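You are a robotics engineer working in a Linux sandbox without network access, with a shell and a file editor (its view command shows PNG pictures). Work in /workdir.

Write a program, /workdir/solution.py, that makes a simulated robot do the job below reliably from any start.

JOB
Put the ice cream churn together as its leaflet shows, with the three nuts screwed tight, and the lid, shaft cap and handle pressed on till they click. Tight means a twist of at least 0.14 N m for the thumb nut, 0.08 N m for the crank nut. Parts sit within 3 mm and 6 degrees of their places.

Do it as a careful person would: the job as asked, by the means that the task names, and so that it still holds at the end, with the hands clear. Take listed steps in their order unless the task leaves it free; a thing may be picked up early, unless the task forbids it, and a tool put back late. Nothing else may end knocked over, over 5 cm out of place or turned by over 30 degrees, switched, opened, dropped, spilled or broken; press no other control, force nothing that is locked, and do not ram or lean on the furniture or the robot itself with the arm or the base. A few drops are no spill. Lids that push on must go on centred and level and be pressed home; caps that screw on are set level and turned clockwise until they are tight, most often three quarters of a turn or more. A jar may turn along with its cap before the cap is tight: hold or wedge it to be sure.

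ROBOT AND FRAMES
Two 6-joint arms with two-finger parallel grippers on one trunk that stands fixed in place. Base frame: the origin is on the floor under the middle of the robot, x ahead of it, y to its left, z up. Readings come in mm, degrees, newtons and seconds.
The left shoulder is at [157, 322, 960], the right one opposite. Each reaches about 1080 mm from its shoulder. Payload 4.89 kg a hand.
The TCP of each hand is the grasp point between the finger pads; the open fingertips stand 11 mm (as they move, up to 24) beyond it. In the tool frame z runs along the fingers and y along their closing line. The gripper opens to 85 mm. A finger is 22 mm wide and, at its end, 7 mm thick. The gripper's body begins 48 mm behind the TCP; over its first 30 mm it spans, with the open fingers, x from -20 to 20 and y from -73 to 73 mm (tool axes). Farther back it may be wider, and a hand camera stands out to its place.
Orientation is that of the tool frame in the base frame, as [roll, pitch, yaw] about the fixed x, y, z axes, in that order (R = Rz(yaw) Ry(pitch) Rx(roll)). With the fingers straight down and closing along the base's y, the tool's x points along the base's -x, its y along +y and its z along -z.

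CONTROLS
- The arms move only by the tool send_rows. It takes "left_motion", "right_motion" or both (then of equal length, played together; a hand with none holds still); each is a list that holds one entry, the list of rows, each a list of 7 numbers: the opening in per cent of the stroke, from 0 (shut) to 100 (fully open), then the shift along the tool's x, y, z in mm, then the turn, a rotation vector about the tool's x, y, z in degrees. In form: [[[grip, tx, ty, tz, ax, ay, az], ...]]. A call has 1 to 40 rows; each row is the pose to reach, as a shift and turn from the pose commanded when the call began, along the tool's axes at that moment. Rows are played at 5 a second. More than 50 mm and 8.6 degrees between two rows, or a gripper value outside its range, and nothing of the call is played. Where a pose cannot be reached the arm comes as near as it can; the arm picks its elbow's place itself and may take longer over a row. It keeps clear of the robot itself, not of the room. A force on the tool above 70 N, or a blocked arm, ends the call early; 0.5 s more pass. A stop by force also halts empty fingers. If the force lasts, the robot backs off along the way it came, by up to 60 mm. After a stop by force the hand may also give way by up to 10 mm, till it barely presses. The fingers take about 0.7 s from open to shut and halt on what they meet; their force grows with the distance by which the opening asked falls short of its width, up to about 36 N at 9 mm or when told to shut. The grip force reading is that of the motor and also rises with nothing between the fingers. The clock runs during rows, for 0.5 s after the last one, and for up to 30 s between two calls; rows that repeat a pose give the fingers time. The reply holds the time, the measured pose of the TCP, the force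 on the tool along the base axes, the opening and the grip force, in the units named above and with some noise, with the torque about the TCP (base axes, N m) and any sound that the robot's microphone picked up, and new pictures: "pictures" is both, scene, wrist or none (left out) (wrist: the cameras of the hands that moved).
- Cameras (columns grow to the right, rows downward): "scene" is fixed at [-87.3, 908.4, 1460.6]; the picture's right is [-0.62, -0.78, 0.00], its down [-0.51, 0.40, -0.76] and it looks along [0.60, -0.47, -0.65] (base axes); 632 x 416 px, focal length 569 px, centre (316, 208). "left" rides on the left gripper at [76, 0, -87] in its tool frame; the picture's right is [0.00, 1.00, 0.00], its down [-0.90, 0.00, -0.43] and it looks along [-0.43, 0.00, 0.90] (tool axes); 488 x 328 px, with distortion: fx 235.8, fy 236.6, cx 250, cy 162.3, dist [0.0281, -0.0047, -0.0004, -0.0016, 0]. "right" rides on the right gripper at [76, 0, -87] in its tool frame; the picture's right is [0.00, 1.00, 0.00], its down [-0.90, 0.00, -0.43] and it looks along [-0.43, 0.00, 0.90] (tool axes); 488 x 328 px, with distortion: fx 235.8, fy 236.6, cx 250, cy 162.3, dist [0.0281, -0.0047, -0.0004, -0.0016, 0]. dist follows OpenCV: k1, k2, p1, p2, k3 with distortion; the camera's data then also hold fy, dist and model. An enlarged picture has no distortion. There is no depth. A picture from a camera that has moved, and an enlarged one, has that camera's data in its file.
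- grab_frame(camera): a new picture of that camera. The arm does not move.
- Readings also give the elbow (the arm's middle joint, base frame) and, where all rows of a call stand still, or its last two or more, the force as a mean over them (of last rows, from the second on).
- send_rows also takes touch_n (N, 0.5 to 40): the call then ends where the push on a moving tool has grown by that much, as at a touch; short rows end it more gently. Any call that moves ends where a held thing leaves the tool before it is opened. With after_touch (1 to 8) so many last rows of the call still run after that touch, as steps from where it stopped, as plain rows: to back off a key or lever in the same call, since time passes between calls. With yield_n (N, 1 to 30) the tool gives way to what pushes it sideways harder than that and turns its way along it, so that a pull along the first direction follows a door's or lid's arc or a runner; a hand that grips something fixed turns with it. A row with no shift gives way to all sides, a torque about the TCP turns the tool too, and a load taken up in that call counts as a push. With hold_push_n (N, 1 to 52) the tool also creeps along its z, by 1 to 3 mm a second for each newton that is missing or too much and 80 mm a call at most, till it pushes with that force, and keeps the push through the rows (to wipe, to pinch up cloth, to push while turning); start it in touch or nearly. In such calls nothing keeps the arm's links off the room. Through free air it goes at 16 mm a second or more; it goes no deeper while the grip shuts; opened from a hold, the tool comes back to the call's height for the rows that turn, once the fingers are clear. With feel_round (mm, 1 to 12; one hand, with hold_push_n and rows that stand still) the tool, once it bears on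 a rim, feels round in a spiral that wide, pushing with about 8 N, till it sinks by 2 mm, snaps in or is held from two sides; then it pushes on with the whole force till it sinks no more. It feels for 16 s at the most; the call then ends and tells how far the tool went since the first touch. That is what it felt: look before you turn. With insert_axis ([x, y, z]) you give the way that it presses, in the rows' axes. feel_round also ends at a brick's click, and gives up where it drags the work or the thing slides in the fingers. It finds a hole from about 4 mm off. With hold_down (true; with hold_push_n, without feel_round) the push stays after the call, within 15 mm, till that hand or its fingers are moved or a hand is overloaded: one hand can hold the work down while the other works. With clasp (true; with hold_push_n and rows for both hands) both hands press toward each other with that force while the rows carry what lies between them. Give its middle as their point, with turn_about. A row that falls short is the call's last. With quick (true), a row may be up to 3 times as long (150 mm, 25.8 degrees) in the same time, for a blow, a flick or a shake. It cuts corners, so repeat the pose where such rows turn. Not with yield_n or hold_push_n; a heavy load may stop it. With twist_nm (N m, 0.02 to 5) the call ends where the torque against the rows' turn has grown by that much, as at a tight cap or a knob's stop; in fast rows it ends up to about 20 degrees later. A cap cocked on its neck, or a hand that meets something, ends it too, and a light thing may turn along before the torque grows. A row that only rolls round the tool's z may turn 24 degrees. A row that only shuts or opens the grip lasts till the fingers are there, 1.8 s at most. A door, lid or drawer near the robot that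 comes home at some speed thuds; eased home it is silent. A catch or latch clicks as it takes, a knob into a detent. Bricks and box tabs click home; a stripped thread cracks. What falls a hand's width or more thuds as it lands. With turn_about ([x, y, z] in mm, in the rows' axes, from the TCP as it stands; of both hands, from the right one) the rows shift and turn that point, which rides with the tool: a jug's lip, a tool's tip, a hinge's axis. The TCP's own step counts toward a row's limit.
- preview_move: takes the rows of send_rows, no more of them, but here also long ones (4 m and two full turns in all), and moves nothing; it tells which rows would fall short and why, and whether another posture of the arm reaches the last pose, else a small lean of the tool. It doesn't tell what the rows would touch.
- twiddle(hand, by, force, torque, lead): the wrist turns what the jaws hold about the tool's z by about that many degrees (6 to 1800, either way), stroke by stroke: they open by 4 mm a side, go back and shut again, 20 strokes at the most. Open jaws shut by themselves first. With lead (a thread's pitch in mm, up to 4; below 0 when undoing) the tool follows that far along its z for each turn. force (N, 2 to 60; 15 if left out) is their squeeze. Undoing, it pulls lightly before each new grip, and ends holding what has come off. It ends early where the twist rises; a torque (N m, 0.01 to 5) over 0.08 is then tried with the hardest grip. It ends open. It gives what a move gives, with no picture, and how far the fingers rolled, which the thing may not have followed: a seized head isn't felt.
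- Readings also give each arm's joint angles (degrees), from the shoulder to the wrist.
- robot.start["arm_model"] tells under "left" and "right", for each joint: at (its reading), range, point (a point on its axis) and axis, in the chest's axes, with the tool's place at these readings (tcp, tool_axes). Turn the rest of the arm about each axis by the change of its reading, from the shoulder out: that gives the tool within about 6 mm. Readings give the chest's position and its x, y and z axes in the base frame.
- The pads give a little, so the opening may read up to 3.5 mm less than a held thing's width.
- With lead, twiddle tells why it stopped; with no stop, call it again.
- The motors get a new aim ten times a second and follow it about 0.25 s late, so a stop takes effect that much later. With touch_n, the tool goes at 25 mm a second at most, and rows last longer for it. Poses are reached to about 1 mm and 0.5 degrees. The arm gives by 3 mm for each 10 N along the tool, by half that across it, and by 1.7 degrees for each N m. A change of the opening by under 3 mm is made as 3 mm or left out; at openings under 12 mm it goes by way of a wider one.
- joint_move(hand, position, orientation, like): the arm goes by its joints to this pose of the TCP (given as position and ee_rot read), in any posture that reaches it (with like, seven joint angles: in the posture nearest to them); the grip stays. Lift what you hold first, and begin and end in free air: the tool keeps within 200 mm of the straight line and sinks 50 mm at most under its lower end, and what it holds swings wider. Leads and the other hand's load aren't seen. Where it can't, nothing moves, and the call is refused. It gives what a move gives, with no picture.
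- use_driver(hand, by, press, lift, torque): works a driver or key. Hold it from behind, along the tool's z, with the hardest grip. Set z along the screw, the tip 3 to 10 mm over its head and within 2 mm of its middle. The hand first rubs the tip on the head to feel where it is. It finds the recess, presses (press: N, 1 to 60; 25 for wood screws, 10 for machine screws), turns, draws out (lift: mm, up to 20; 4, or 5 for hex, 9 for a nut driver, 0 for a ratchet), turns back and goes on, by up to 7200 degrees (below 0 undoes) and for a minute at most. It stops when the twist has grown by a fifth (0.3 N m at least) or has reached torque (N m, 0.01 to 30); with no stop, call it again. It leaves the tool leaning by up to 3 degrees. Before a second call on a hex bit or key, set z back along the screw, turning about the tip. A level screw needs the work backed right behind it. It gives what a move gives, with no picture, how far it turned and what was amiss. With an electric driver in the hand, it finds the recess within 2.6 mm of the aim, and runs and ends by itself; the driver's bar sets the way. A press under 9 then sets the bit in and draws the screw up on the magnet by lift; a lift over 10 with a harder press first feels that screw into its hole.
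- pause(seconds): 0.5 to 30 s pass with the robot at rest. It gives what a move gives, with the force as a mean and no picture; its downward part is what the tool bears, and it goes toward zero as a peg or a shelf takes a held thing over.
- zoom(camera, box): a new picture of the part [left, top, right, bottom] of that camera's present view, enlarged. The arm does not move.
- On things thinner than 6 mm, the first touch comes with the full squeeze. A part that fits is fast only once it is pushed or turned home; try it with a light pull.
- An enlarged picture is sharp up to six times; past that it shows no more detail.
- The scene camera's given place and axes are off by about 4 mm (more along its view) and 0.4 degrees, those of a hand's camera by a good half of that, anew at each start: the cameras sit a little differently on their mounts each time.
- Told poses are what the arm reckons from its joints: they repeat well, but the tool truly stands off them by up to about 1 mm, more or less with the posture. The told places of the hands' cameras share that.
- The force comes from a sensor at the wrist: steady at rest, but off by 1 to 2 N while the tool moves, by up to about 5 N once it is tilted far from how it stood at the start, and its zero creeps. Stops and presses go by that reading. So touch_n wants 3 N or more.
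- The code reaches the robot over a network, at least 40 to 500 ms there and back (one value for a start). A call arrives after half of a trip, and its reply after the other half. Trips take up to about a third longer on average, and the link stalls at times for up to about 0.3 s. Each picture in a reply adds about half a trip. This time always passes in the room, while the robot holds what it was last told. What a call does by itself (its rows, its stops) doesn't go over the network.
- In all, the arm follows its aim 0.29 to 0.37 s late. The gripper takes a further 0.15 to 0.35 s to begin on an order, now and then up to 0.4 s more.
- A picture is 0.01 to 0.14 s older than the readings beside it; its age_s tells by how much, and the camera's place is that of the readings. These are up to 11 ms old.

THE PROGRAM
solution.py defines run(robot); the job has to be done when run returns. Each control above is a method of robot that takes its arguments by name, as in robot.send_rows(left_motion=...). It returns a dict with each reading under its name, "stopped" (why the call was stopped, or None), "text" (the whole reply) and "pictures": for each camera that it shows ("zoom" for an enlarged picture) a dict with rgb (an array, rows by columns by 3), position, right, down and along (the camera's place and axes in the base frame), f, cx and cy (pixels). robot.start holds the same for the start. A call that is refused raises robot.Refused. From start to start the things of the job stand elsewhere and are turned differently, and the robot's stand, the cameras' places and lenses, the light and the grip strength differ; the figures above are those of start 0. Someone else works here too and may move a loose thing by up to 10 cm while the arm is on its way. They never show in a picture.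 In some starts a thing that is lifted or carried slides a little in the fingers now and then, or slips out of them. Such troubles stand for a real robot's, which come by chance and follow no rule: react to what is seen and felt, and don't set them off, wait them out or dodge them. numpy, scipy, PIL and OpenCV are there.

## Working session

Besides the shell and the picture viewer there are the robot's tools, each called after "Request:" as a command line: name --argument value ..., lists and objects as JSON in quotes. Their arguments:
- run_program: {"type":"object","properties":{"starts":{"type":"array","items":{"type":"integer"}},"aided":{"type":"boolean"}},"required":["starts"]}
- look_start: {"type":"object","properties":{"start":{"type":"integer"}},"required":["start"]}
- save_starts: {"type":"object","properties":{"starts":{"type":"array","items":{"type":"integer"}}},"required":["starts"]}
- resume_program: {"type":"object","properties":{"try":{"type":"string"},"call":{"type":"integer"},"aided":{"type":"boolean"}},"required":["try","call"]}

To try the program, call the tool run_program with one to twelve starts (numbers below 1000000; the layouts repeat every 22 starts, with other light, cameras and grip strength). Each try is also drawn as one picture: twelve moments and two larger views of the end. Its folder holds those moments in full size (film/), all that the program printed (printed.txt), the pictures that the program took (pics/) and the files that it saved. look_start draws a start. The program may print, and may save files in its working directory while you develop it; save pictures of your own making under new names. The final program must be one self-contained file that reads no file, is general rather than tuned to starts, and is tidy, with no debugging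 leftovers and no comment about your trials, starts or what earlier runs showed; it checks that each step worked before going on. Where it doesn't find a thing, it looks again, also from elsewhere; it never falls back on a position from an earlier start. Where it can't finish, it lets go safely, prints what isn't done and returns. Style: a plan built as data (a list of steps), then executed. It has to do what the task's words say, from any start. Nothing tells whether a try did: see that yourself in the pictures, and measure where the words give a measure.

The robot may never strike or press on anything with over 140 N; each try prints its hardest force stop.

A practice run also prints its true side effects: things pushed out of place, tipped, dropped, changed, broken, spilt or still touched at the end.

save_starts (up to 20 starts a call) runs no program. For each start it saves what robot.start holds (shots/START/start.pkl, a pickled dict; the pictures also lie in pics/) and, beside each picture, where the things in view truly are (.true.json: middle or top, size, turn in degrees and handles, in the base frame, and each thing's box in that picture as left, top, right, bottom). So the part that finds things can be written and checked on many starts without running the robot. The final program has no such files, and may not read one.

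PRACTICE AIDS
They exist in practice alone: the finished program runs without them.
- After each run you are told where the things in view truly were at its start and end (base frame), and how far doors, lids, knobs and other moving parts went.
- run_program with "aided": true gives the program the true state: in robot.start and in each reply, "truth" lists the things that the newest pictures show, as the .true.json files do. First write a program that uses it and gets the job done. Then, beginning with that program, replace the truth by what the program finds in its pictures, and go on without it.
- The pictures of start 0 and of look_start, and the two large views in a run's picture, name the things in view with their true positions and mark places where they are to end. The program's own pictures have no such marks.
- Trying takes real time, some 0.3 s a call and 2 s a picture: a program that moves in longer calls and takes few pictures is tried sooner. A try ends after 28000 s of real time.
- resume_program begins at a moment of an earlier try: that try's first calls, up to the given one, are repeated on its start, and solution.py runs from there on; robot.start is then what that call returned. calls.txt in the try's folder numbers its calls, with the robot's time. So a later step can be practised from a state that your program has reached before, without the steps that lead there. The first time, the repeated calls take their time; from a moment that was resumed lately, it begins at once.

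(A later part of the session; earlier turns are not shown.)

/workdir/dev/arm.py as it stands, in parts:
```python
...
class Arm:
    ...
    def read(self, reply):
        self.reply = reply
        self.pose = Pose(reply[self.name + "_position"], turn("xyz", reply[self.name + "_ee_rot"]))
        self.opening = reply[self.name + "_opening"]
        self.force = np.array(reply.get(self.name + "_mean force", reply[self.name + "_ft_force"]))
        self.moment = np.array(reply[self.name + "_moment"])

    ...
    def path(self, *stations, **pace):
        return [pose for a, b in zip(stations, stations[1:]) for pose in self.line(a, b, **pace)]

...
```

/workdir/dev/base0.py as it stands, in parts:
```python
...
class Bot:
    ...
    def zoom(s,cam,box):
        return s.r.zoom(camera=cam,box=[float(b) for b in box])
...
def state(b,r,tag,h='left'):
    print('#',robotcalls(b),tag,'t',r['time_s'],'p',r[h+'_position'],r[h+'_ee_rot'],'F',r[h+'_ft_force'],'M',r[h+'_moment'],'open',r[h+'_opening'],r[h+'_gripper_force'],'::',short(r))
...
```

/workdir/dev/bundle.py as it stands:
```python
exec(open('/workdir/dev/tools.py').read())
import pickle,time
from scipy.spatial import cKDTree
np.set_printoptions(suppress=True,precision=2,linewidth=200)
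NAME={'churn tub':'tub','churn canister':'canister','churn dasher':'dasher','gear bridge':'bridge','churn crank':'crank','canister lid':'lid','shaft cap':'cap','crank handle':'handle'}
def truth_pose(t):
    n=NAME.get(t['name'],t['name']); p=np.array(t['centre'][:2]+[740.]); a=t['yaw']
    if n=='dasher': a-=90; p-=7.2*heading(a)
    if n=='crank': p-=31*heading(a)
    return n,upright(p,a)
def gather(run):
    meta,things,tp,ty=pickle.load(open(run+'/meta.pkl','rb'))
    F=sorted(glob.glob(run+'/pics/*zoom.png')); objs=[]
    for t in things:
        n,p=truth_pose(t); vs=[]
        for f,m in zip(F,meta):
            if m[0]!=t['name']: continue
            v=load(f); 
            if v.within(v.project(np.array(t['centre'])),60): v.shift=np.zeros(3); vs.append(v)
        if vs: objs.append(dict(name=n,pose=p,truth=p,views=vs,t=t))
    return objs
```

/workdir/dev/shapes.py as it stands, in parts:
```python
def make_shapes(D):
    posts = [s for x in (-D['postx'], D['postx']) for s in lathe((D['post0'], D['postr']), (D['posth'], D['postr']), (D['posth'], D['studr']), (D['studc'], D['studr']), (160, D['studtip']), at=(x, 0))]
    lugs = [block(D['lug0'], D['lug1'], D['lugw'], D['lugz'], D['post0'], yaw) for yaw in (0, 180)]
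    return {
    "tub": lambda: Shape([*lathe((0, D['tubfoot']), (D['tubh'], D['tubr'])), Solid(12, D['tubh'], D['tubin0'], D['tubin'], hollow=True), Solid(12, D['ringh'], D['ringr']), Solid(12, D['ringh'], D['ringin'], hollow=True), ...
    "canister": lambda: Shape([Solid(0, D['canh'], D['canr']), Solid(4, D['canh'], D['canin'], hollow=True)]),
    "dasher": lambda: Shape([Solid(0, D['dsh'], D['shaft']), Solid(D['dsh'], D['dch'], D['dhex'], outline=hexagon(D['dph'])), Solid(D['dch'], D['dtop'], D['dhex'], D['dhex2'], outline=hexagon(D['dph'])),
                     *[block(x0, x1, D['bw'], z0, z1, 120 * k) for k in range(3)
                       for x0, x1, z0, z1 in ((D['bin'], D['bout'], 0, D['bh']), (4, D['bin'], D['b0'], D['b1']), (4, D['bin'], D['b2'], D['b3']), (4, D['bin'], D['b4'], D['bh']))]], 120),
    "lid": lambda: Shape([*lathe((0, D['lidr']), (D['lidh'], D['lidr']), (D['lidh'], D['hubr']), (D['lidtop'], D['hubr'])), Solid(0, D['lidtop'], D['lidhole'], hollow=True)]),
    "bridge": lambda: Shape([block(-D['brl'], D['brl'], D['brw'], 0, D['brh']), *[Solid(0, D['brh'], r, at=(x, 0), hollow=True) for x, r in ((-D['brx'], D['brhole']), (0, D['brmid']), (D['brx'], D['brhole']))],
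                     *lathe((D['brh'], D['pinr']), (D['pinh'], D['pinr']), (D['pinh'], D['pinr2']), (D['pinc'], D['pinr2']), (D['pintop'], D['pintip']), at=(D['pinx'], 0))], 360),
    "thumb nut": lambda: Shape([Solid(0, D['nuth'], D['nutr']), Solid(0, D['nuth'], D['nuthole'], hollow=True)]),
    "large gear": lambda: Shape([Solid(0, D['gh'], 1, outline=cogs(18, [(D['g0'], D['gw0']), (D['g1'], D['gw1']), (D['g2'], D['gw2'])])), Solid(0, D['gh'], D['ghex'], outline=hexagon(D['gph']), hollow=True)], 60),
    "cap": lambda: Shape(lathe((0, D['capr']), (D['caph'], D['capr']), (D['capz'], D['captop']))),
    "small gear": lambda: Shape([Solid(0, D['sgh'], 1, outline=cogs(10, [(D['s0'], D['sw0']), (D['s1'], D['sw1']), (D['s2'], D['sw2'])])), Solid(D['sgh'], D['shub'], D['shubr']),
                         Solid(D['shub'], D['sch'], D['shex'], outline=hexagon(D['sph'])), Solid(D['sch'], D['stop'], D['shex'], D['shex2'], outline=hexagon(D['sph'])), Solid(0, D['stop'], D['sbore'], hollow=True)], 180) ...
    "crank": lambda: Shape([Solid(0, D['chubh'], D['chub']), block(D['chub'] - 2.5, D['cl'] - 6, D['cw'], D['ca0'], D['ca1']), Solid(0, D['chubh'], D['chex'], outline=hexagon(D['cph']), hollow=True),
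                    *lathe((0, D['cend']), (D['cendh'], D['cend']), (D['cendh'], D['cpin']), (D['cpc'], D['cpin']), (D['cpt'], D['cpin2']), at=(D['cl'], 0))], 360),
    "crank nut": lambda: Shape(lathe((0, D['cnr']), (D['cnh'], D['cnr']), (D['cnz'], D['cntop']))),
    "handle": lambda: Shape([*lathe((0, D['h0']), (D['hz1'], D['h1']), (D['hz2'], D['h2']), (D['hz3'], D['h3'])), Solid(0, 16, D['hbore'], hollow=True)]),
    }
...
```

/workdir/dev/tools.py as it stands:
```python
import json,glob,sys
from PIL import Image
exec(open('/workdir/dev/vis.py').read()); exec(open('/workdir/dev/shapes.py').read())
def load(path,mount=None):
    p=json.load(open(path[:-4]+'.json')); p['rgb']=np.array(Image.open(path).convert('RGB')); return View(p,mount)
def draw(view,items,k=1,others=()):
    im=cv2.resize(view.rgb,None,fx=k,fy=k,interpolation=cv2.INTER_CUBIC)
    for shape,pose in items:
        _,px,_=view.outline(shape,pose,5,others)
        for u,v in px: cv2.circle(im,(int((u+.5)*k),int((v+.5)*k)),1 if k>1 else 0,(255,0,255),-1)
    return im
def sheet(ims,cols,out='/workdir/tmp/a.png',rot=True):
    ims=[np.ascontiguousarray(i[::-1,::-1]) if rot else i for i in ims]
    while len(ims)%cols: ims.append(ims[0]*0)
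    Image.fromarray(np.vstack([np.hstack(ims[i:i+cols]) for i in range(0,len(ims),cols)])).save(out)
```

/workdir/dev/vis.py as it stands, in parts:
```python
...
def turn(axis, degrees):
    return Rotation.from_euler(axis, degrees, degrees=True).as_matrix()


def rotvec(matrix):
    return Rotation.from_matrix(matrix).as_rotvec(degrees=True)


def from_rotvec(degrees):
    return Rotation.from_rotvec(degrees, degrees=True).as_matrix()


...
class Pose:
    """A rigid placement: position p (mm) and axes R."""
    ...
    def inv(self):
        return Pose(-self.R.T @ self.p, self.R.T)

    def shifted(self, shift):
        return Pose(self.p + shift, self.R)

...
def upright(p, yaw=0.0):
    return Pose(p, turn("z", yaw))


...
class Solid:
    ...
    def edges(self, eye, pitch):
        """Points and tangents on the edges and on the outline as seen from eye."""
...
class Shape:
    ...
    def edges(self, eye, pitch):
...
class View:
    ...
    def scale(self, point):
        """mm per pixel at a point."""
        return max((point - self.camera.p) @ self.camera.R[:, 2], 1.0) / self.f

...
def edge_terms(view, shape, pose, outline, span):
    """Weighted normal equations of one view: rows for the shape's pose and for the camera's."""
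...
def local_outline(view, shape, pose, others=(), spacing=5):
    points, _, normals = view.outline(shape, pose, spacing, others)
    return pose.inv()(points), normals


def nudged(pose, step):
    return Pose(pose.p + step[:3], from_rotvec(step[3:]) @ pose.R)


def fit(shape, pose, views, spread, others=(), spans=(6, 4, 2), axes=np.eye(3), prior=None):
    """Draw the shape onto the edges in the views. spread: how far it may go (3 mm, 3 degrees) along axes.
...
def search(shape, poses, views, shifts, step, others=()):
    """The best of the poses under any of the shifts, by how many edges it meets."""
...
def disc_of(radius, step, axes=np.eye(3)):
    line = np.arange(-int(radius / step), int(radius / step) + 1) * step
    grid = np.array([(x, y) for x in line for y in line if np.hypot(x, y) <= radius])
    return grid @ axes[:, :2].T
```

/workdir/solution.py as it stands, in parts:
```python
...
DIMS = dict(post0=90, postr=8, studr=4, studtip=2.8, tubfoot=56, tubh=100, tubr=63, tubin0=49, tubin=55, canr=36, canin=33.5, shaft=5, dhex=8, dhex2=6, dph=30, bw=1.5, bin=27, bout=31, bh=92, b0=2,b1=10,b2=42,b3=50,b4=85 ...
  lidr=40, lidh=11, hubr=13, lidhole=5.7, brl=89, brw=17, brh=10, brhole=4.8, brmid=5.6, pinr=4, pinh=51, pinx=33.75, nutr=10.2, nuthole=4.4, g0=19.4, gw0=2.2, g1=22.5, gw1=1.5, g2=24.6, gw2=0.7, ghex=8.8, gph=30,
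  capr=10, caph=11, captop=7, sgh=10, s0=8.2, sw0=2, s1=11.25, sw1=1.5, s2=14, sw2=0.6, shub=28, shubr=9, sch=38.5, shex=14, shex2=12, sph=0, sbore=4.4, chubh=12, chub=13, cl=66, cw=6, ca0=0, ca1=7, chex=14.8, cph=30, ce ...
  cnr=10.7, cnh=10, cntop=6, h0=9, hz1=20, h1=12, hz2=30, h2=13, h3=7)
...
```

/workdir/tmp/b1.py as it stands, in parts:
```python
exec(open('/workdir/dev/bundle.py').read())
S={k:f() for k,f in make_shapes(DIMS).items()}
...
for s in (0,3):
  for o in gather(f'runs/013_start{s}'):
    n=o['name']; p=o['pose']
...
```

```bash
cd /workdir; cat > tmp/b2.py <<'E'
exec(open('/workdir/dev/bundle.py').read())
import os
D=dict(DIMS)
if os.path.exists('tmp/dims.pkl'): D.update(pickle.load(open('tmp/dims.pkl','rb')))
D.update(eval(sys.argv[1]) if len(sys.argv)>1 else {})
D0=dict(D)
mk=lambda n,D: make_shapes(D)[n]()
class Spy(dict):
    def __getitem__(s,k): s.used.add(k); return dict.__getitem__(s,k)
USE={}
for n in make_shapes(D):
    sp=Spy(D); sp.used=set(); f=make_shapes(sp)[n]; pre=set(sp.used); sp.used=set(); f(); USE[n]=sorted(sp.used|(pre if n=='tub' else set()))
S={n:mk(n,D) for n in USE}
runs=[gather(f'runs/013_start{s}') for s in (0,3)]
mounts=[Pose(),Pose()]
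for r in runs:
  for o in r:
    n=o['name']
    if n=='small gear': o['pose']=o['truth']=o['pose']@upright([0,0,0],18)
    if n=='handle':
        c=np.array(o['t']['centre']); o['pose']=o['truth']=Pose(c,turn('z',o['t']['yaw']-102)@turn('y',82))@Pose([0,0,-18.5])
if os.path.exists('tmp/state.pkl'):
    st=pickle.load(open('tmp/state.pkl','rb')); mounts=[Pose(*m) for m in st[0]]
    for r,a in zip(runs,st[1]):
        for o,(p,sh) in zip(r,a):
            o['pose']=Pose(*p)
            for v,x in zip(o['views'],sh): v.shift=x
    spans=eval(sys.argv[2]) if len(sys.argv)>2 else (8,6,4,3,3,2,2)
else: spans=(20,20,14,14,10,10,8,6,6,4,3,3)
keys=sorted(D); ki={k:i for i,k in enumerate(keys)}
first=not os.path.exists('tmp/state.pkl')
for it,span in enumerate(spans):
    off=len(keys); idx={}
    for ri,r in enumerate(runs):
        idx[ri]=off; off+=6
        for o in r:
            idx[id(o)]=off; off+=6
            for v in o['views']: idx[id(v)]=off; off+=3
    H=np.zeros((off,off)); g=np.zeros(off)
    def prior(i,sig,res):
        sig=np.atleast_1d(sig).astype(float); j=np.arange(i,i+len(sig)); H[j,j]+=1/sig**2; g[j]+=np.atleast_1d(res)/sig**2
    free=not first or it>=4
    for k in keys: prior(ki[k],(3 if k.endswith('ph') and k not in('caph',) else 0.5) if free else 1e-3,0)
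    S={n:mk(n,D) for n in USE}
    SD={(n,k):mk(n,dict(D,**{k:D[k]+0.1})) for n in USE for k in USE[n]} if free else {}
    for ri,r in enumerate(runs):
        prior(idx[ri],[3,3,3,.4,.4,.4],-np.r_[mounts[ri].p,rotvec(mounts[ri].R)])
        for o in r:
            n=o['name']; h=n=='handle'
            prior(idx[id(o)],[5,5,3,3,3,10] if h else [1,1,.1,.01,.01,2 if S[n].period else .01],np.r_[o['truth'].p-o['pose'].p,rotvec(o['truth'].R@o['pose'].R.T)])
            o['q']=[]
            for v in o['views']:
                prior(idx[id(v)],[.4]*3,-v.shift)
                v.camera=(v.told@mounts[ri]).shifted(v.shift)
                ol=local_outline(v,S[n],o['pose'],spacing=4)
                bp,bc,offs,w,stg=edge_terms(v,S[n],o['pose'],ol,span)
                J=[bp,bc,-bp[:,:3]]; cols=[np.arange(6)+idx[id(o)],np.arange(6)+idx[ri],np.arange(3)+idx[id(v)]]
                if free:
                    eye=o['pose'].inv()(v.camera.p); pitch=4*v.scale(o['pose'](S[n].centre))
                    JD=np.zeros((len(offs),len(USE[n])))
                    for c,k in enumerate(USE[n]):
                        pts=np.vstack([p for s in SD[n,k].solids for p in s.edges(eye,pitch)[0]])
                        d,j=cKDTree(pts).query(ol[0],k=2)
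                        j=np.where((d[:,0]<1e-6)&(d[:,1]<0.15)&(d[:,1]>1e-6),j[:,1],j[:,0]) if False else j[:,0]
                        mv=(pts[j]-ol[0])@o['pose'].R.T
                        JD[:,c]=np.clip((bp[:,:3]*mv).sum(1)/0.1,-1.5*np.linalg.norm(bp[:,:3],axis=1),1.5*np.linalg.norm(bp[:,:3],axis=1))
                    J.append(JD); cols.append(np.array([ki[k] for k in USE[n]]))
                J=np.hstack(J); cols=np.concatenate(cols)
                H[np.ix_(cols,cols)]+=(J.T*w)@J*.25; g[cols]+=(J.T*w)@offs*.25
                o['q'].append((stg*(abs(offs)<1.3)).mean())
    x=np.linalg.solve(H,g)
    for k in keys: D[k]+=float(np.clip(x[ki[k]],-1,1)) if not k.endswith('ph') else x[ki[k]]
    for ri,r in enumerate(runs):
        s=x[idx[ri]:idx[ri]+6]; mounts[ri]=mounts[ri]@Pose(s[:3],from_rotvec(s[3:]))
        for o in r:
            o['pose']=nudged(o['pose'],x[idx[id(o)]:idx[id(o)]+6])
            for v in o['views']: v.shift=v.shift+x[idx[id(v)]:idx[id(v)]+3]
    print(span,[np.r_[m.p,rotvec(m.R)] for m in mounts],np.mean([q for r in runs for o in r for q in o['q']]).round(3),flush=True)
pickle.dump(D,open('tmp/dims.pkl','wb'))
pickle.dump(([(m.p,m.R) for m in mounts],[[((o['pose'].p,o['pose'].R),[v.shift for v in o['views']]) for o in r] for r in runs]),open('tmp/state.pkl','wb'))
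sd=np.sqrt(np.diag(np.linalg.inv(H)))
for n in USE: print(n,' '.join(f'{k}={D[k]:.2f}'+('?' if sd[ki[k]]>.2 else '') for k in USE[n]))
S={n:mk(n,D) for n in USE}; ims={}
for ri,r in enumerate(runs):
    for o in r:
        print(ri,o['name'],o['pose'].p-o['truth'].p,rotvec(o['pose'].R@o['truth'].R.T),np.array(o['q']),'shift',np.mean([v.shift for v in o['views']],0),np.std([v.shift for v in o['views']],0))
        for v in o['views']:
            v.camera=(v.told@mounts[ri]).shifted(v.shift); ims.setdefault(o['name'],[]).append(draw(v,[(S[o['name']],o['pose'])]))
for n,l in ims.items(): sheet(l[:8],4,f'tmp/d_{n[:7].replace(" ","")}.png')
sheet([i for n in('small gear','crank','crank nut','handle') for i in ims[n][:4]],4)
E
rm -f tmp/dims.pkl tmp/state.pkl; time python tmp/b2.py
```

```text
20 [array([-0.14, -0.42, -1.  ,  0.01,  0.11, -0.05]), array([-0.64, -0.02, -0.8 ,  0.09,  0.3 , -0.06])] 0.145
20 [array([-0.11, -1.45, -1.48, -0.17,  0.15, -0.13]), array([-1.07, -0.35, -0.9 ,  0.09,  0.52, -0.13])] 0.255
14 [array([-0.05, -2.08, -1.56, -0.28,  0.16, -0.19]), array([-0.96, -0.75, -0.6 ,  0.03,  0.54, -0.14])] 0.38
14 [array([ 0.03, -2.33, -1.58, -0.31,  0.15, -0.19]), array([-0.86, -0.99, -0.21,  0.  ,  0.56, -0.18])] 0.429
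10 [array([ 0.25, -2.33, -1.7 , -0.28,  0.09, -0.14]), array([-0.56, -1.03,  0.1 ,  0.03,  0.51, -0.15])] 0.48
10 [array([ 0.48, -2.21, -2.02, -0.24,  0.03, -0.08]), array([-0.35, -0.92,  0.15,  0.08,  0.48, -0.13])] 0.554
8 [array([ 0.69, -2.07, -2.38, -0.2 , -0.02, -0.04]), array([-0.13, -0.79,  0.06,  0.13,  0.43, -0.1 ])] 0.614
6 [array([ 0.78, -2.02, -2.62, -0.19, -0.04, -0.02]), array([ 0.06, -0.71, -0.01,  0.16,  0.39, -0.07])] 0.658
6 [array([ 0.8 , -2.01, -2.83, -0.19, -0.05, -0.02]), array([ 0.17, -0.7 , -0.12,  0.17,  0.37, -0.05])] 0.673
4 [array([ 0.8 , -2.  , -2.91, -0.19, -0.05, -0.02]), array([ 0.26, -0.69, -0.15,  0.17,  0.34, -0.03])] 0.692
3 [array([ 0.79, -1.99, -2.91, -0.19, -0.04, -0.02]), array([ 0.33, -0.7 , -0.09,  0.17,  0.33, -0.02])] 0.697
3 [array([ 0.78, -1.99, -2.88, -0.19, -0.04, -0.02]), array([ 0.37, -0.72, -0.02,  0.17,  0.31, -0.01])] 0.699
tub lug0=60.03? lug1=84.40 lugw=9.03 lugz=71.90? post0=85.53? posth=138.09? postr=7.98 postx=76.51 ringh=20.91? ringin=38.86 ringr=42.49 studc=158.65? studr=3.86 studtip=2.91 tubfoot=57.83 tubh=99.72 tubin=55.19 tubin0=50.99 tubr=63.24
canister canh=108.19 canin=33.09 canr=36.14
dasher b0=1.37? b1=8.15? b2=40.91? b3=48.33 b4=81.18? bh=88.58 bin=26.27 bout=31.84 bw=2.07 dch=148.54? dhex=8.77 dhex2=6.29 dph=1.54? dsh=132.74? dtop=150.22? shaft=5.08
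lid hubr=13.01 lidh=10.66 lidhole=5.65 lidr=40.12 lidtop=22.83
bridge brh=9.30 brhole=4.52 brl=89.52 brmid=5.53 brw=17.14 brx=76.54 pinc=58.47? pinh=50.11? pinr=4.44 pinr2=2.64 pintip=1.94 pintop=59.66? pinx=35.33
thumb nut nuth=13.96 nuthole=4.37 nutr=10.31
large gear g0=19.70 g1=22.38 g2=24.84 gh=9.92 ghex=9.01 gph=29.82? gw0=2.26 gw1=1.72 gw2=0.73
cap caph=10.68 capr=10.05 captop=7.08 capz=13.81
small gear s0=9.44 s1=12.60 s2=14.72 sbore=4.71 sch=38.08 sgh=9.92 shex=14.45 shex2=12.07 shub=25.66 shubr=9.26 sph=0.63? stop=39.90 sw0=2.23 sw1=1.58 sw2=0.71
crank ca0=-0.05 ca1=8.05 cend=9.95 cendh=8.72 chex=15.71 chub=14.11 chubh=13.95 cl=66.53 cpc=26.01 cph=29.89? cpin=3.99 cpin2=3.05 cpt=26.97 cw=6.92
crank nut cnh=11.05 cnr=10.98 cntop=5.98 cnz=16.10
handle h0=10.01 h1=13.09 h2=13.06 h3=7.98 hbore=6.10? hz1=19.97 hz2=30.07 hz3=37.03
0 tub [-0.53 -0.05  0.01] [ 0.   -0.    0.31] [0.93 0.89 0.83 0.84] shift [ 0.02  0.   -0.05] [0.15 0.12 0.17]
0 canister [-0.58  0.31  0.02] [-0. -0. -0.] [0.91 0.87 0.87 0.94] shift [ 0.02 -0.01 -0.08] [0.06 0.23 0.12]
0 dasher [-0.95  0.34 -0.02] [ 0.   -0.   -0.15] [0.75 0.77 0.79 0.79] shift [ 0.04 -0.01  0.08] [0.08 0.12 0.06]
0 bridge [-0.3  -0.15  0.01] [0.   0.   0.13] [0.96 0.96 0.97 0.87] shift [ 0.01  0.01 -0.02] [0.07 0.2  0.1 ]
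0 large gear [-0.54 -0.3  -0.02] [ 0.   -0.   -0.13] [0.98 0.12 0.82 0.82] shift [0.02 0.01 0.09] [0.43 0.57 0.81]
0 small gear [-0.53  0.28  0.01] [ 0.    0.   -0.29] [0.31 0.6  0.69 0.24] shift [ 0.02 -0.01 -0.05] [0.49 0.54 0.67]
0 crank [0.38 0.59 0.01] [-0.   -0.    0.44] [0.91 0.89 0.78 0.85] shift [-0.02 -0.02 -0.03] [0.11 0.06 0.06]
0 lid [-0.68  0.33  0.03] [ 0. -0.  0.] [0.97 0.9  0.9  0.91] shift [ 0.03 -0.01 -0.13] [0.09 0.21 0.24]
0 thumb nut [-0.37  0.52  0.01] [-0.  0.  0.] [0.86 0.62 0.89] shift [ 0.02 -0.03 -0.05] [0.15 0.09 0.12]
0 cap [-0.49  0.12 -0.01] [0. 0. 0.] [0.86 0.22 0.92 0.88] shift [ 0.02 -0.    0.04] [0.17 0.32 0.1 ]
0 crank nut [-0.14 -0.08  0.  ] [ 0.  0. -0.] [0.83 0.63 0.77 0.81] shift [ 0.01  0.   -0.  ] [0.02 0.14 0.1 ]
0 handle [-0.02 -0.23  0.57] [-0.12  0.18 -0.17] [0.77 0.77 0.68 0.68] shift [ 0.  0. -0.] [0.14 0.16 0.1 ]
1 tub [-0.36  1.04  0.05] [ 0.   -0.    0.53] [0.9  0.79 0.82 0.86] shift [ 0.01 -0.04 -0.19] [0.37 0.22 0.13]
1 canister [-0.41  0.55  0.03] [ 0.  0. -0.] [0.91 0.85 0.87 0.9 ] shift [ 0.02 -0.02 -0.1 ] [0.41 0.19 0.11]
1 dasher [-0.66  0.28  0.01] [ 0.   -0.    0.42] [0.72 0.74 0.83 0.73] shift [ 0.03 -0.01 -0.03] [0.28 0.42 0.04]
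1 bridge [-0.38 -0.21  0.04] [ 0.   -0.   -0.12] [0.94 0.91 0.93 0.87] shift [ 0.02  0.01 -0.16] [0.36 0.35 0.13]
1 large gear [ 0.49 -0.36 -0.07] [ 0.   -0.    0.34] [0.15 0.11 0.45 0.07] shift [-0.02  0.01  0.3 ] [1.08 0.81 0.38]
1 small gear [ 0.23 -0.32 -0.08] [-0.   -0.   -0.93] [0.18 0.15 0.29 0.18] shift [-0.01  0.01  0.34] [0.71 0.68 0.09]
1 crank [-1.04  1.07  0.04] [ 0.   -0.    0.22] [0.87 0.85 0.83 0.71] shift [ 0.04 -0.04 -0.16] [0.39 0.47 0.16]
1 lid [-0.61  0.46 -0.  ] [ 0.  0. -0.] [0.91] shift [ 0.1  -0.07  0.04] [0. 0. 0.]
1 thumb nut [0.37 0.37 0.01] [-0.  0. -0.] [0.61 0.22 0.75 0.1 ] shift [-0.01 -0.01 -0.04] [0.52 0.6  0.17]
1 thumb nut [ 0.2  -0.09  0.01] [-0. -0.  0.] [0.94 0.62 0.14 0.78] shift [-0.01  0.   -0.04] [0.56 0.41 0.25]
1 cap [-0.09  0.2   0.03] [-0. -0.  0.] [0.88 0.17 0.21 0.9 ] shift [ 0.   -0.01 -0.11] [0.3  0.15 0.14]
1 crank nut [-0.09  0.02  0.01] [0. 0. 0.] [0.68 0.32 0.13 0.71] shift [ 0.   -0.   -0.05] [0.17 0.15 0.21]
1 handle [-0.25 -0.18  1.16] [ 0.31  0.11 -0.16] [0.68 0.7  0.71 0.77] shift [ 0.    0.   -0.01] [0.32 0.44 0.27]
real	0m50.095s
user	0m56.023s
sys	0m0.898s
```

```bash
cd /workdir; python - <<'E'
s=open('tmp/b2.py').read()
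s=s.replace("keys=sorted(D); ki=","""if len(sys.argv)>3:
    S={n:mk(n,D) for n in USE}
    for ri,r in enumerate(runs):
        for o in r:
            qs=[]
            for v in o['views']:
                v.camera=v.told@mounts[ri]; n=o['name']
                q,sc=search(S[n],[o['pose']],[v],disc_of(3,.3),.3)
                q,qq=fit(S[n],q,[v],[2,2,2,.01,.01,2 if S[n].period else .01],spans=(4,3,2)); qs.append(q)
            m=np.mean([q.p for q in qs],0); m[2]=o['pose'].p[2]; o['pose']=Pose(m,o['pose'].R)
            for v,q in zip(o['views'],qs): v.shift=m-q.p
keys=sorted(D); ki=""")
open('tmp/b2.py','w').write(s)
E
time python tmp/b2.py "dict(dph=0,hbore=4.2,cph=30,gph=30,sph=0)" "(4,4,3,3,3,2,2,2,2,2)" 1
```

```text
4 [array([ 0.85, -2.23, -2.64, -0.2 , -0.05, -0.02]), array([ 1.05, -1.21,  0.43,  0.14,  0.27,  0.02])] 0.798
4 [array([ 0.85, -2.26, -2.57, -0.2 , -0.05, -0.02]), array([ 1.1 , -1.26,  0.51,  0.13,  0.25,  0.03])] 0.802
3 [array([ 0.84, -2.27, -2.49, -0.2 , -0.05, -0.02]), array([ 1.12, -1.28,  0.59,  0.13,  0.25,  0.03])] 0.807
3 [array([ 0.84, -2.27, -2.44, -0.2 , -0.05, -0.02]), array([ 1.14, -1.29,  0.63,  0.13,  0.24,  0.03])] 0.807
3 [array([ 0.84, -2.28, -2.4 , -0.19, -0.05, -0.02]), array([ 1.14, -1.3 ,  0.67,  0.13,  0.24,  0.04])] 0.808
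2 [array([ 0.84, -2.28, -2.31, -0.19, -0.05, -0.02]), array([ 1.15, -1.31,  0.74,  0.13,  0.24,  0.04])] 0.809
2 [array([ 0.84, -2.28, -2.23, -0.19, -0.05, -0.01]), array([ 1.15, -1.31,  0.82,  0.13,  0.24,  0.04])] 0.808
2 [array([ 0.84, -2.29, -2.16, -0.19, -0.05, -0.01]), array([ 1.15, -1.32,  0.89,  0.13,  0.24,  0.04])] 0.807
2 [array([ 0.84, -2.29, -2.1 , -0.19, -0.05, -0.01]), array([ 1.16, -1.33,  0.95,  0.13,  0.24,  0.04])] 0.807
2 [array([ 0.84, -2.3 , -2.04, -0.19, -0.05, -0.01]), array([ 1.16, -1.34,  1.01,  0.13,  0.24,  0.04])] 0.807
tub lug0=60.03? lug1=84.31 lugw=9.03 lugz=72.16? post0=87.32? posth=137.90? postr=7.94 postx=76.30 ringh=21.10? ringin=38.69 ringr=42.37 studc=158.50? studr=3.93 studtip=2.90 tubfoot=57.79 tubh=99.62 tubin=55.03 tubin0=50.88 tubr=63.04
canister canh=107.92 canin=32.97 canr=36.02
dasher b0=0.78? b1=7.85? b2=40.49? b3=47.91 b4=80.58 bh=88.04 bin=26.22 bout=31.79 bw=2.05 dch=147.85? dhex=8.62 dhex2=6.16 dph=-0.36? dsh=132.16? dtop=149.51? shaft=5.08
lid hubr=12.96 lidh=10.60 lidhole=5.63 lidr=39.97 lidtop=22.72
bridge brh=9.23 brhole=4.50 brl=89.25 brmid=5.52 brw=17.10 brx=76.30 pinc=58.07? pinh=49.94? pinr=4.45 pinr2=2.72 pintip=1.88 pintop=59.42? pinx=35.26
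thumb nut nuth=13.82 nuthole=4.36 nutr=10.30
large gear g0=19.65 g1=22.42 g2=24.80 gh=9.88 ghex=9.05 gph=30.01? gw0=2.26 gw1=1.69 gw2=0.72
cap caph=10.60 capr=10.00 captop=7.06 capz=13.76
small gear s0=9.60 s1=12.67 s2=14.76 sbore=4.77 sch=38.12 sgh=9.91 shex=14.66 shex2=12.33 shub=25.94 shubr=9.49 sph=3.91? stop=40.02 sw0=2.25 sw1=1.57 sw2=0.71
crank ca0=0.01 ca1=7.99 cend=9.94 cendh=8.68 chex=15.63 chub=14.05 chubh=13.88 cl=66.26 cpc=25.94 cph=29.91? cpin=3.98 cpin2=3.04 cpt=26.81 cw=6.93
crank nut cnh=10.96 cnr=10.97 cntop=5.94 cnz=15.94
handle h0=9.99 h1=13.06 h2=13.03 h3=7.95 hbore=4.22? hz1=19.92 hz2=29.98 hz3=36.92
0 tub [-0.56 -0.02  0.  ] [ 0.   -0.    0.29] [0.92 0.9  0.84 0.85] shift [ 0.02  0.   -0.02] [0.1  0.05 0.11]
0 canister [-0.63  0.31  0.02] [-0. -0.  0.] [0.92 0.87 0.87 0.95] shift [ 0.03 -0.01 -0.08] [0.13 0.14 0.11]
0 dasher [-0.98  0.33  0.  ] [ 0.   -0.   -0.14] [0.74 0.77 0.79 0.8 ] shift [ 0.04 -0.01 -0.01] [0.1  0.13 0.04]
0 bridge [-0.3  -0.12  0.01] [ 0.   -0.    0.13] [0.97 0.95 0.97 0.87] shift [ 0.01  0.   -0.02] [0.11 0.15 0.09]
0 large gear [-0.78  0.08  0.02] [ 0.   -0.   -0.12] [0.98 0.77 0.82 0.82] shift [ 0.03 -0.   -0.08] [0.11 0.04 0.14]
0 small gear [-0.67  0.56  0.  ] [ 0.   -0.   -0.35] [0.67 0.65 0.72 0.65] shift [ 0.03 -0.02 -0.02] [0.11 0.02 0.08]
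0 crank [0.23 0.57 0.  ] [-0.   -0.    0.43] [0.9  0.88 0.77 0.86] shift [-0.01 -0.02 -0.  ] [0.09 0.11 0.05]
0 lid [-0.73  0.29  0.02] [ 0. -0.  0.] [0.97 0.9  0.91 0.91] shift [ 0.03 -0.01 -0.09] [0.11 0.09 0.17]
0 thumb nut [-0.36  0.55 -0.  ] [-0.  0. -0.] [0.83 0.6  0.91] shift [ 0.02 -0.03  0.03] [0.12 0.06 0.07]
0 cap [-0.65  0.42  0.01] [ 0.  0. -0.] [0.86 0.83 0.92 0.88] shift [ 0.03 -0.02 -0.05] [0.07 0.07 0.11]
0 crank nut [-0.23 -0.05 -0.01] [-0.  0.  0.] [0.77 0.62 0.72 0.82] shift [0.01 0.   0.04] [0.11 0.03 0.09]
0 handle [-0.07 -0.31  0.27] [-0.15  0.22 -0.19] [0.76 0.76 0.68 0.68] shift [ 0.  0. -0.] [0.18 0.12 0.12]
1 tub [-0.31  1.    0.01] [ 0.   -0.    0.42] [0.9  0.8  0.83 0.87] shift [ 0.01 -0.04 -0.05] [0.14 0.1  0.09]
1 canister [-0.46  0.79 -0.01] [ 0.  0. -0.] [0.91 0.85 0.79 0.9 ] shift [ 0.02 -0.03  0.03] [0.1  0.18 0.09]
1 dasher [-0.62  0.2   0.  ] [ 0.   -0.    0.38] [0.73 0.75 0.83 0.73] shift [ 0.02 -0.01 -0.02] [0.17 0.15 0.06]
1 bridge [-0.36 -0.04  0.03] [-0.   -0.   -0.18] [0.94 0.92 0.93 0.87] shift [ 0.01  0.   -0.1 ] [0.2  0.17 0.12]
1 large gear [-0.87  1.13  0.02] [ 0.   -0.    0.28] [0.8  0.81 0.45 0.83] shift [ 0.03 -0.05 -0.08] [0.11 0.12 0.19]
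1 small gear [-0.15  0.5   0.01] [ 0.   -0.   -0.26] [0.62 0.63 0.73 0.62] shift [ 0.01 -0.02 -0.03] [0.18 0.03 0.14]
1 crank [-0.93  1.16  0.  ] [ 0.   -0.    0.18] [0.86 0.82 0.83 0.71] shift [ 0.04 -0.05 -0.01] [0.03 0.16 0.14]
1 lid [-0.27  0.75 -0.02] [ 0. -0. -0.] [0.91] shift [ 0.04 -0.12  0.26] [0. 0. 0.]
1 thumb nut [-0.32  0.76  0.01] [-0. -0. -0.] [0.79 0.72 0.86 0.82] shift [ 0.01 -0.03 -0.04] [0.04 0.08 0.05]
1 thumb nut [-0.37  0.46 -0.01] [-0. -0.  0.] [0.94 0.67 0.87 0.9 ] shift [ 0.01 -0.02  0.02] [0.07 0.19 0.05]
1 cap [-0.44  0.72  0.02] [ 0.  0. -0.] [0.87 0.77 0.9  0.89] shift [ 0.02 -0.03 -0.07] [0.14 0.14 0.09]
1 crank nut [-0.2   0.56  0.01] [ 0.  0. -0.] [0.61 0.65 0.66 0.7 ] shift [ 0.01 -0.02 -0.03] [0.07 0.09 0.06]
1 handle [-0.23  0.09  0.56] [ 0.31  0.11 -0.24] [0.68 0.73 0.7  0.77] shift [ 0. -0. -0.] [0.11 0.12 0.19]
real	0m58.323s
user	1m5.731s
sys	0m0.855s
```

```bash
cd /workdir; sed -i "s/for k in keys: prior(ki\[k\],(3 if/for k in keys: prior(ki[k],1e-3 if k in FIX else (3 if/; s/^D0=dict(D)/FIX=eval(sys.argv[1])/; s/else 0.5) if free/else 1.5) if free/" tmp/b2.py; time python tmp/b2.py "dict(postx=76,brx=76,brl=89,cl=66,pinx=35,dph=0,cph=30,gph=30,lug0=60,hbore=4.2)" "(5,4,3,3,3,2,2,2,2,2)" | cut -c1-250 | head -36
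```

```text
5 [array([ 0.85, -2.36, -1.51, -0.19, -0.05, -0.02]), array([ 1.16, -1.37,  1.56,  0.14,  0.24,  0.04])] 0.796
4 [array([ 0.83, -2.37, -1.33, -0.19, -0.05, -0.02]), array([ 1.15, -1.37,  1.73,  0.14,  0.24,  0.04])] 0.807
3 [array([ 0.82, -2.36, -1.28, -0.19, -0.04, -0.02]), array([ 1.14, -1.37,  1.78,  0.14,  0.24,  0.04])] 0.811
3 [array([ 0.81, -2.36, -1.24, -0.19, -0.04, -0.03]), array([ 1.14, -1.37,  1.81,  0.14,  0.24,  0.04])] 0.811
3 [array([ 0.8 , -2.36, -1.22, -0.19, -0.04, -0.03]), array([ 1.14, -1.37,  1.83,  0.14,  0.24,  0.04])] 0.812
2 [array([ 0.8 , -2.35, -1.23, -0.19, -0.04, -0.03]), array([ 1.15, -1.36,  1.82,  0.14,  0.24,  0.04])] 0.815
2 [array([ 0.8 , -2.35, -1.22, -0.19, -0.04, -0.03]), array([ 1.16, -1.36,  1.83,  0.14,  0.24,  0.04])] 0.815
2 [array([ 0.79, -2.36, -1.22, -0.19, -0.04, -0.03]), array([ 1.15, -1.37,  1.83,  0.14,  0.24,  0.04])] 0.816
2 [array([ 0.79, -2.36, -1.21, -0.19, -0.03, -0.03]), array([ 1.15, -1.37,  1.84,  0.14,  0.24,  0.04])] 0.816
2 [array([ 0.78, -2.36, -1.21, -0.19, -0.03, -0.03]), array([ 1.14, -1.37,  1.84,  0.14,  0.24,  0.04])] 0.815
tub lug0=60.00 lug1=84.02 lugw=9.01 lugz=72.46? post0=87.86? posth=137.92? postr=7.91 postx=76.00 ringh=21.52? ringin=38.53 ringr=42.21 studc=158.46? studr=3.91 studtip=2.90 tubfoot=57.61 tubh=99.75 tubin=54.82 tubin0=50.79 tubr=62.80
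canister canh=107.74 canin=32.86 canr=35.90
dasher b0=1.04? b1=8.11? b2=40.65? b3=48.05? b4=80.61? bh=88.04? bin=26.13 bout=31.68 bw=2.05 dch=147.65? dhex=8.59 dhex2=6.14? dph=-0.00 dsh=132.00? dtop=149.31? shaft=5.07
lid hubr=12.91 lidh=10.56 lidhole=5.61 lidr=39.83 lidtop=22.65
bridge brh=9.28 brhole=4.49 brl=89.00 brmid=5.51 brw=17.04 brx=76.00 pinc=58.00? pinh=50.09? pinr=4.43 pinr2=2.72 pintip=1.86 pintop=59.38? pinx=35.00
thumb nut nuth=13.76 nuthole=4.34 nutr=10.27
large gear g0=19.58 g1=22.44 g2=24.71 gh=9.84 ghex=9.01 gph=30.00 gw0=2.25 gw1=1.65 gw2=0.71
cap caph=10.54 capr=9.96 captop=7.03 capz=13.69
small gear s0=9.56 s1=12.64 s2=14.70 sbore=4.76 sch=38.29 sgh=9.87 shex=15.02 shex2=12.46 shub=25.84 shubr=9.45 sph=11.93 stop=39.86 sw0=2.24 sw1=1.56 sw2=0.71
crank ca0=0.01 ca1=7.96 cend=9.91 cendh=8.65 chex=15.58 chub=14.00 chubh=13.84 cl=66.00 cpc=25.87 cph=30.00 cpin=3.97 cpin2=3.03 cpt=26.72 cw=6.90
crank nut cnh=10.91 cnr=10.93 cntop=5.92 cnz=15.87
handle h0=9.95 h1=13.00 h2=12.98 h3=7.92 hbore=4.20 hz1=19.84 hz2=29.87 hz3=36.78
0 tub [-0.56 -0.01 -0.  ] [ 0.   -0.    0.32] [0.92 0.9  0.84 0.85] shift [0.02 0.   0.01] [0.07 0.06 0.1 ]
0 canister [-0.63  0.31  0.02] [-0. -0.  0.] [0.92 0.87 0.86 0.94] shift [ 0.03 -0.01 -0.08] [0.12 0.15 0.09]
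0 dasher [-0.97  0.31  0.  ] [ 0.   -0.   -0.11] [0.75 0.77 0.79 0.8 ] shift [ 0.04 -0.01 -0.01] [0.08 0.12 0.04]
0 bridge [-0.3  -0.15  0.01] [ 0.   -0.    0.15] [0.97 0.96 0.97 0.86] shift [ 0.01  0.01 -0.04] [0.1  0.17 0.07]
0 large gear [-0.77  0.08  0.01] [ 0.   -0.   -0.09] [0.97 0.77 0.82 0.84] shift [ 0.03 -0.   -0.06] [0.11 0.04 0.1 ]
0 small gear [-0.67  0.56  0.01] [ 0.   -0.   -0.33] [0.78 0.76 0.79 0.76] shift [ 0.03 -0.02 -0.03] [0.12 0.02 0.11]
0 crank [0.12 0.52 0.  ] [-0.   -0.    0.46] [0.91 0.88 0.77 0.85] shift [-0.   -0.02 -0.02] [0.09 0.12 0.06]
0 lid [-0.72  0.3   0.02] [ 0. -0. -0.] [0.97 0.91 0.91 0.91] shift [ 0.03 -0.01 -0.09] [0.1  0.1  0.17]
0 thumb nut [-0.36  0.55 -0.  ] [-0.  0. -0.] [0.84 0.59 0.91] shift [ 0.02 -0.03  0.02] [0.13 0.05 0.05]
0 cap [-0.66  0.42  0.01] [0. 0. 0.] [0.87 0.82 0.91 0.88] shift [ 0.03 -0.02 -0.03] [0.03 0.11 0.1 ]
0 crank nut [-0.26 -0.05 -0.01] [-0.  0. -0.] [0.78 0.62 0.74 0.82] shift [0.01 0.   0.04] [0.12 0.04 0.07]
0 handle [-0.14 -0.34  0.28] [-0.15  0.23 -0.16] [0.76 0.76 0.68 0.68] shift [ 0.  0. -0.] [0.18 0.12 0.12]
1 tub [-0.33  1.01  0.01] [ 0.   -0.    0.42] [0.9  0.8  0.83 0.87] shift [ 0.01 -0.04 -0.02] [0.12 0.1  0.07]
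1 canister [-0.45  0.79 -0.01] [ 0.  0. -0.] [0.91 0.85 0.78 0.9 ] shift [ 0.02 -0.03  0.02] [0.1  0.16 0.09]
real	0m51.822s
user	0m59.190s
sys	0m0.757s
```

View /workdir/tmp/a.png

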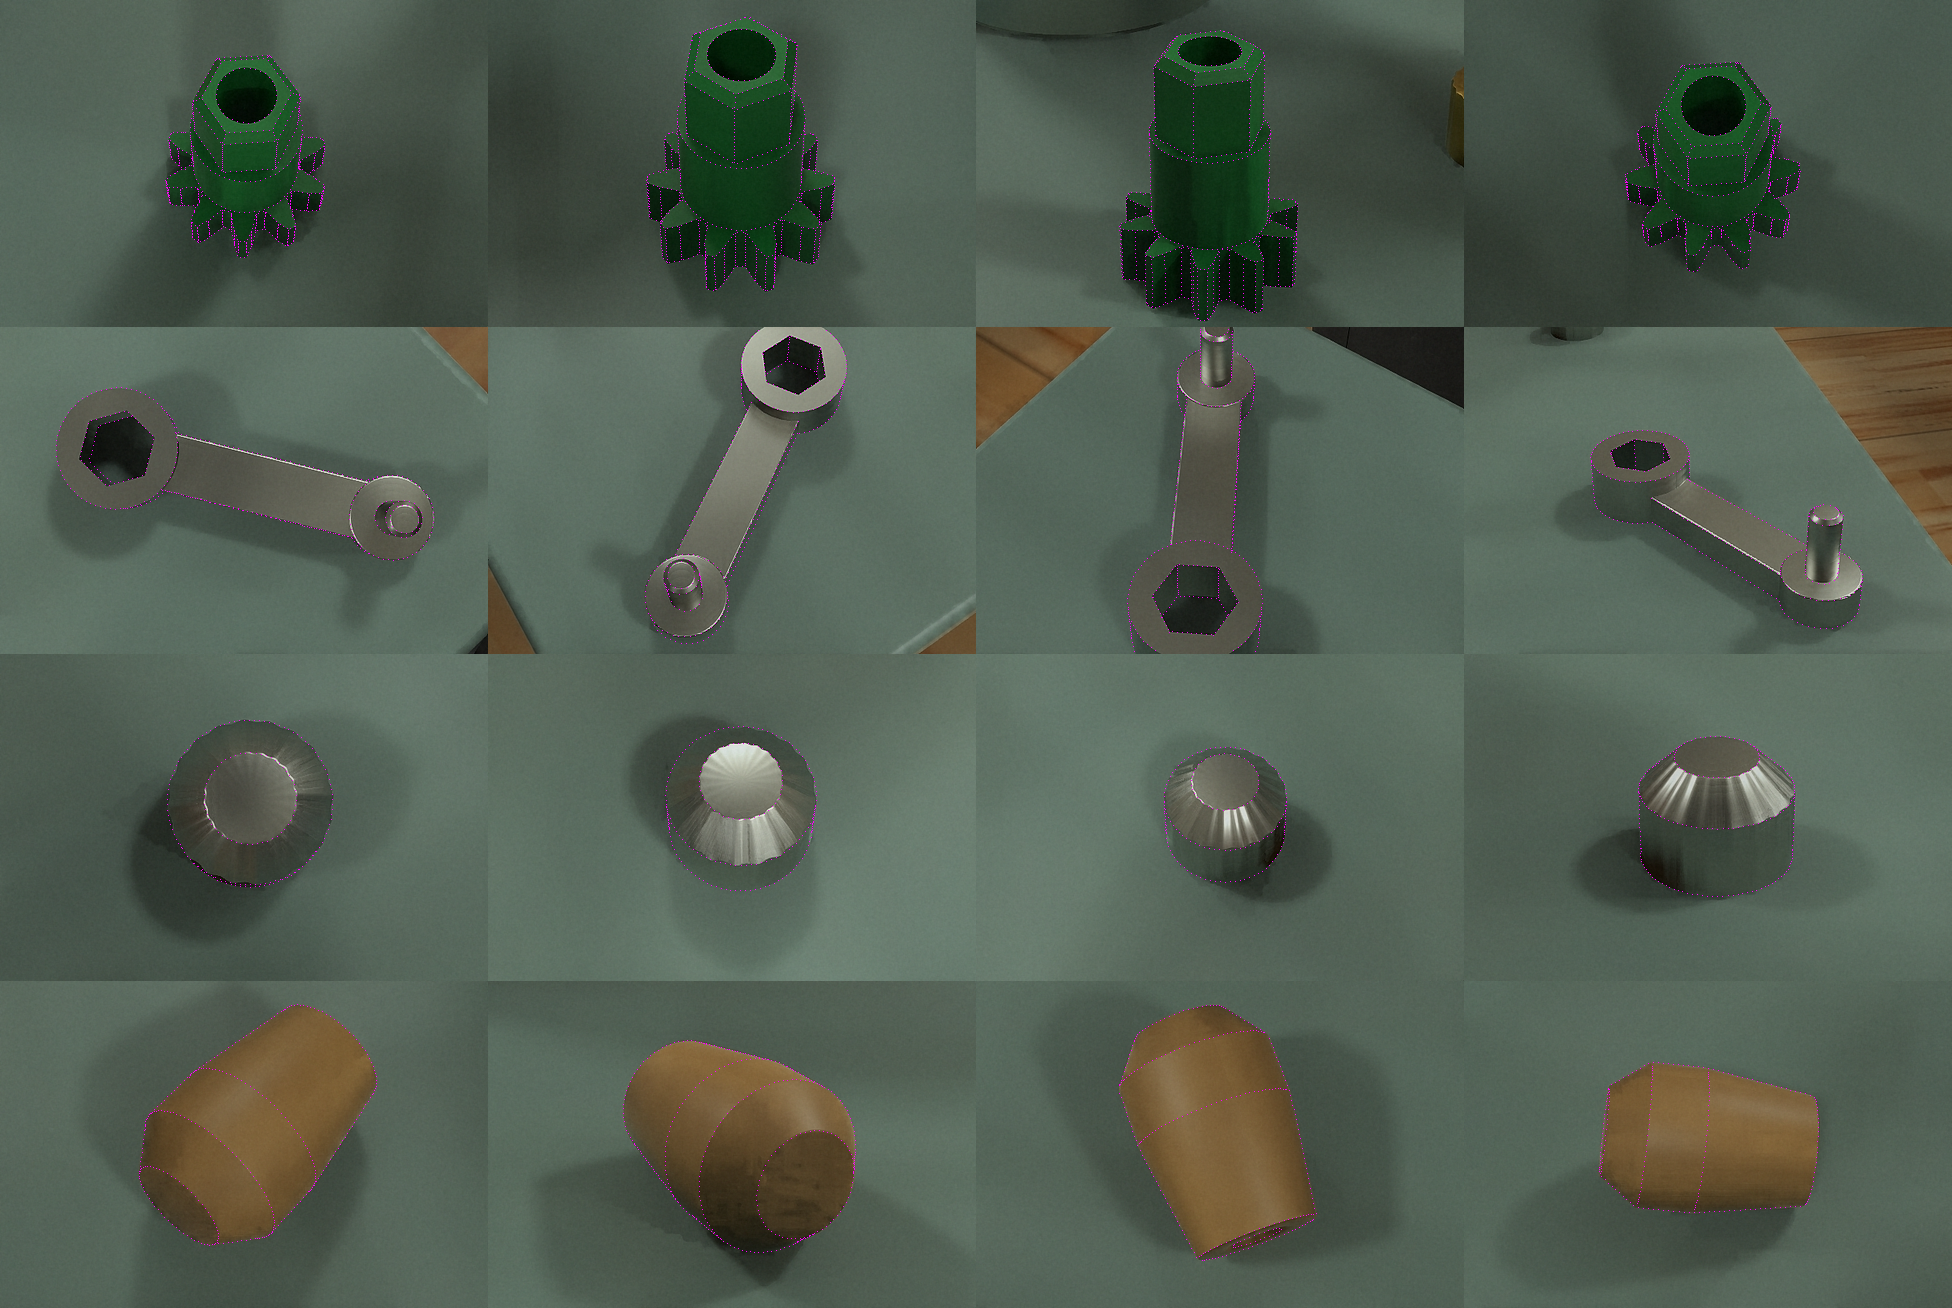

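```bash
cd /workdir; python - <<'E'
from PIL import Image
import numpy as np
a=np.array(Image.open('tmp/d_tub.png'))[328:]; b=np.array(Image.open('tmp/d_dasher.png'))[:328]; c=np.array(Image.open('tmp/d_largeg.png'))[:328]
import glob
F=sorted(glob.glob('runs/013_start0/pics/*zoom.png'))
import pickle
meta=pickle.load(open('runs/013_start0/meta.pkl','rb'))[0]
d=np.hstack([np.array(Image.open(f).convert('RGB').rotate(180)) for f,m in zip(F,meta) if m[0]=='gear bridge'])
Image.fromarray(np.vstack([a,b,d])).save('tmp/a.png')
E
```

```text
(no output)
```

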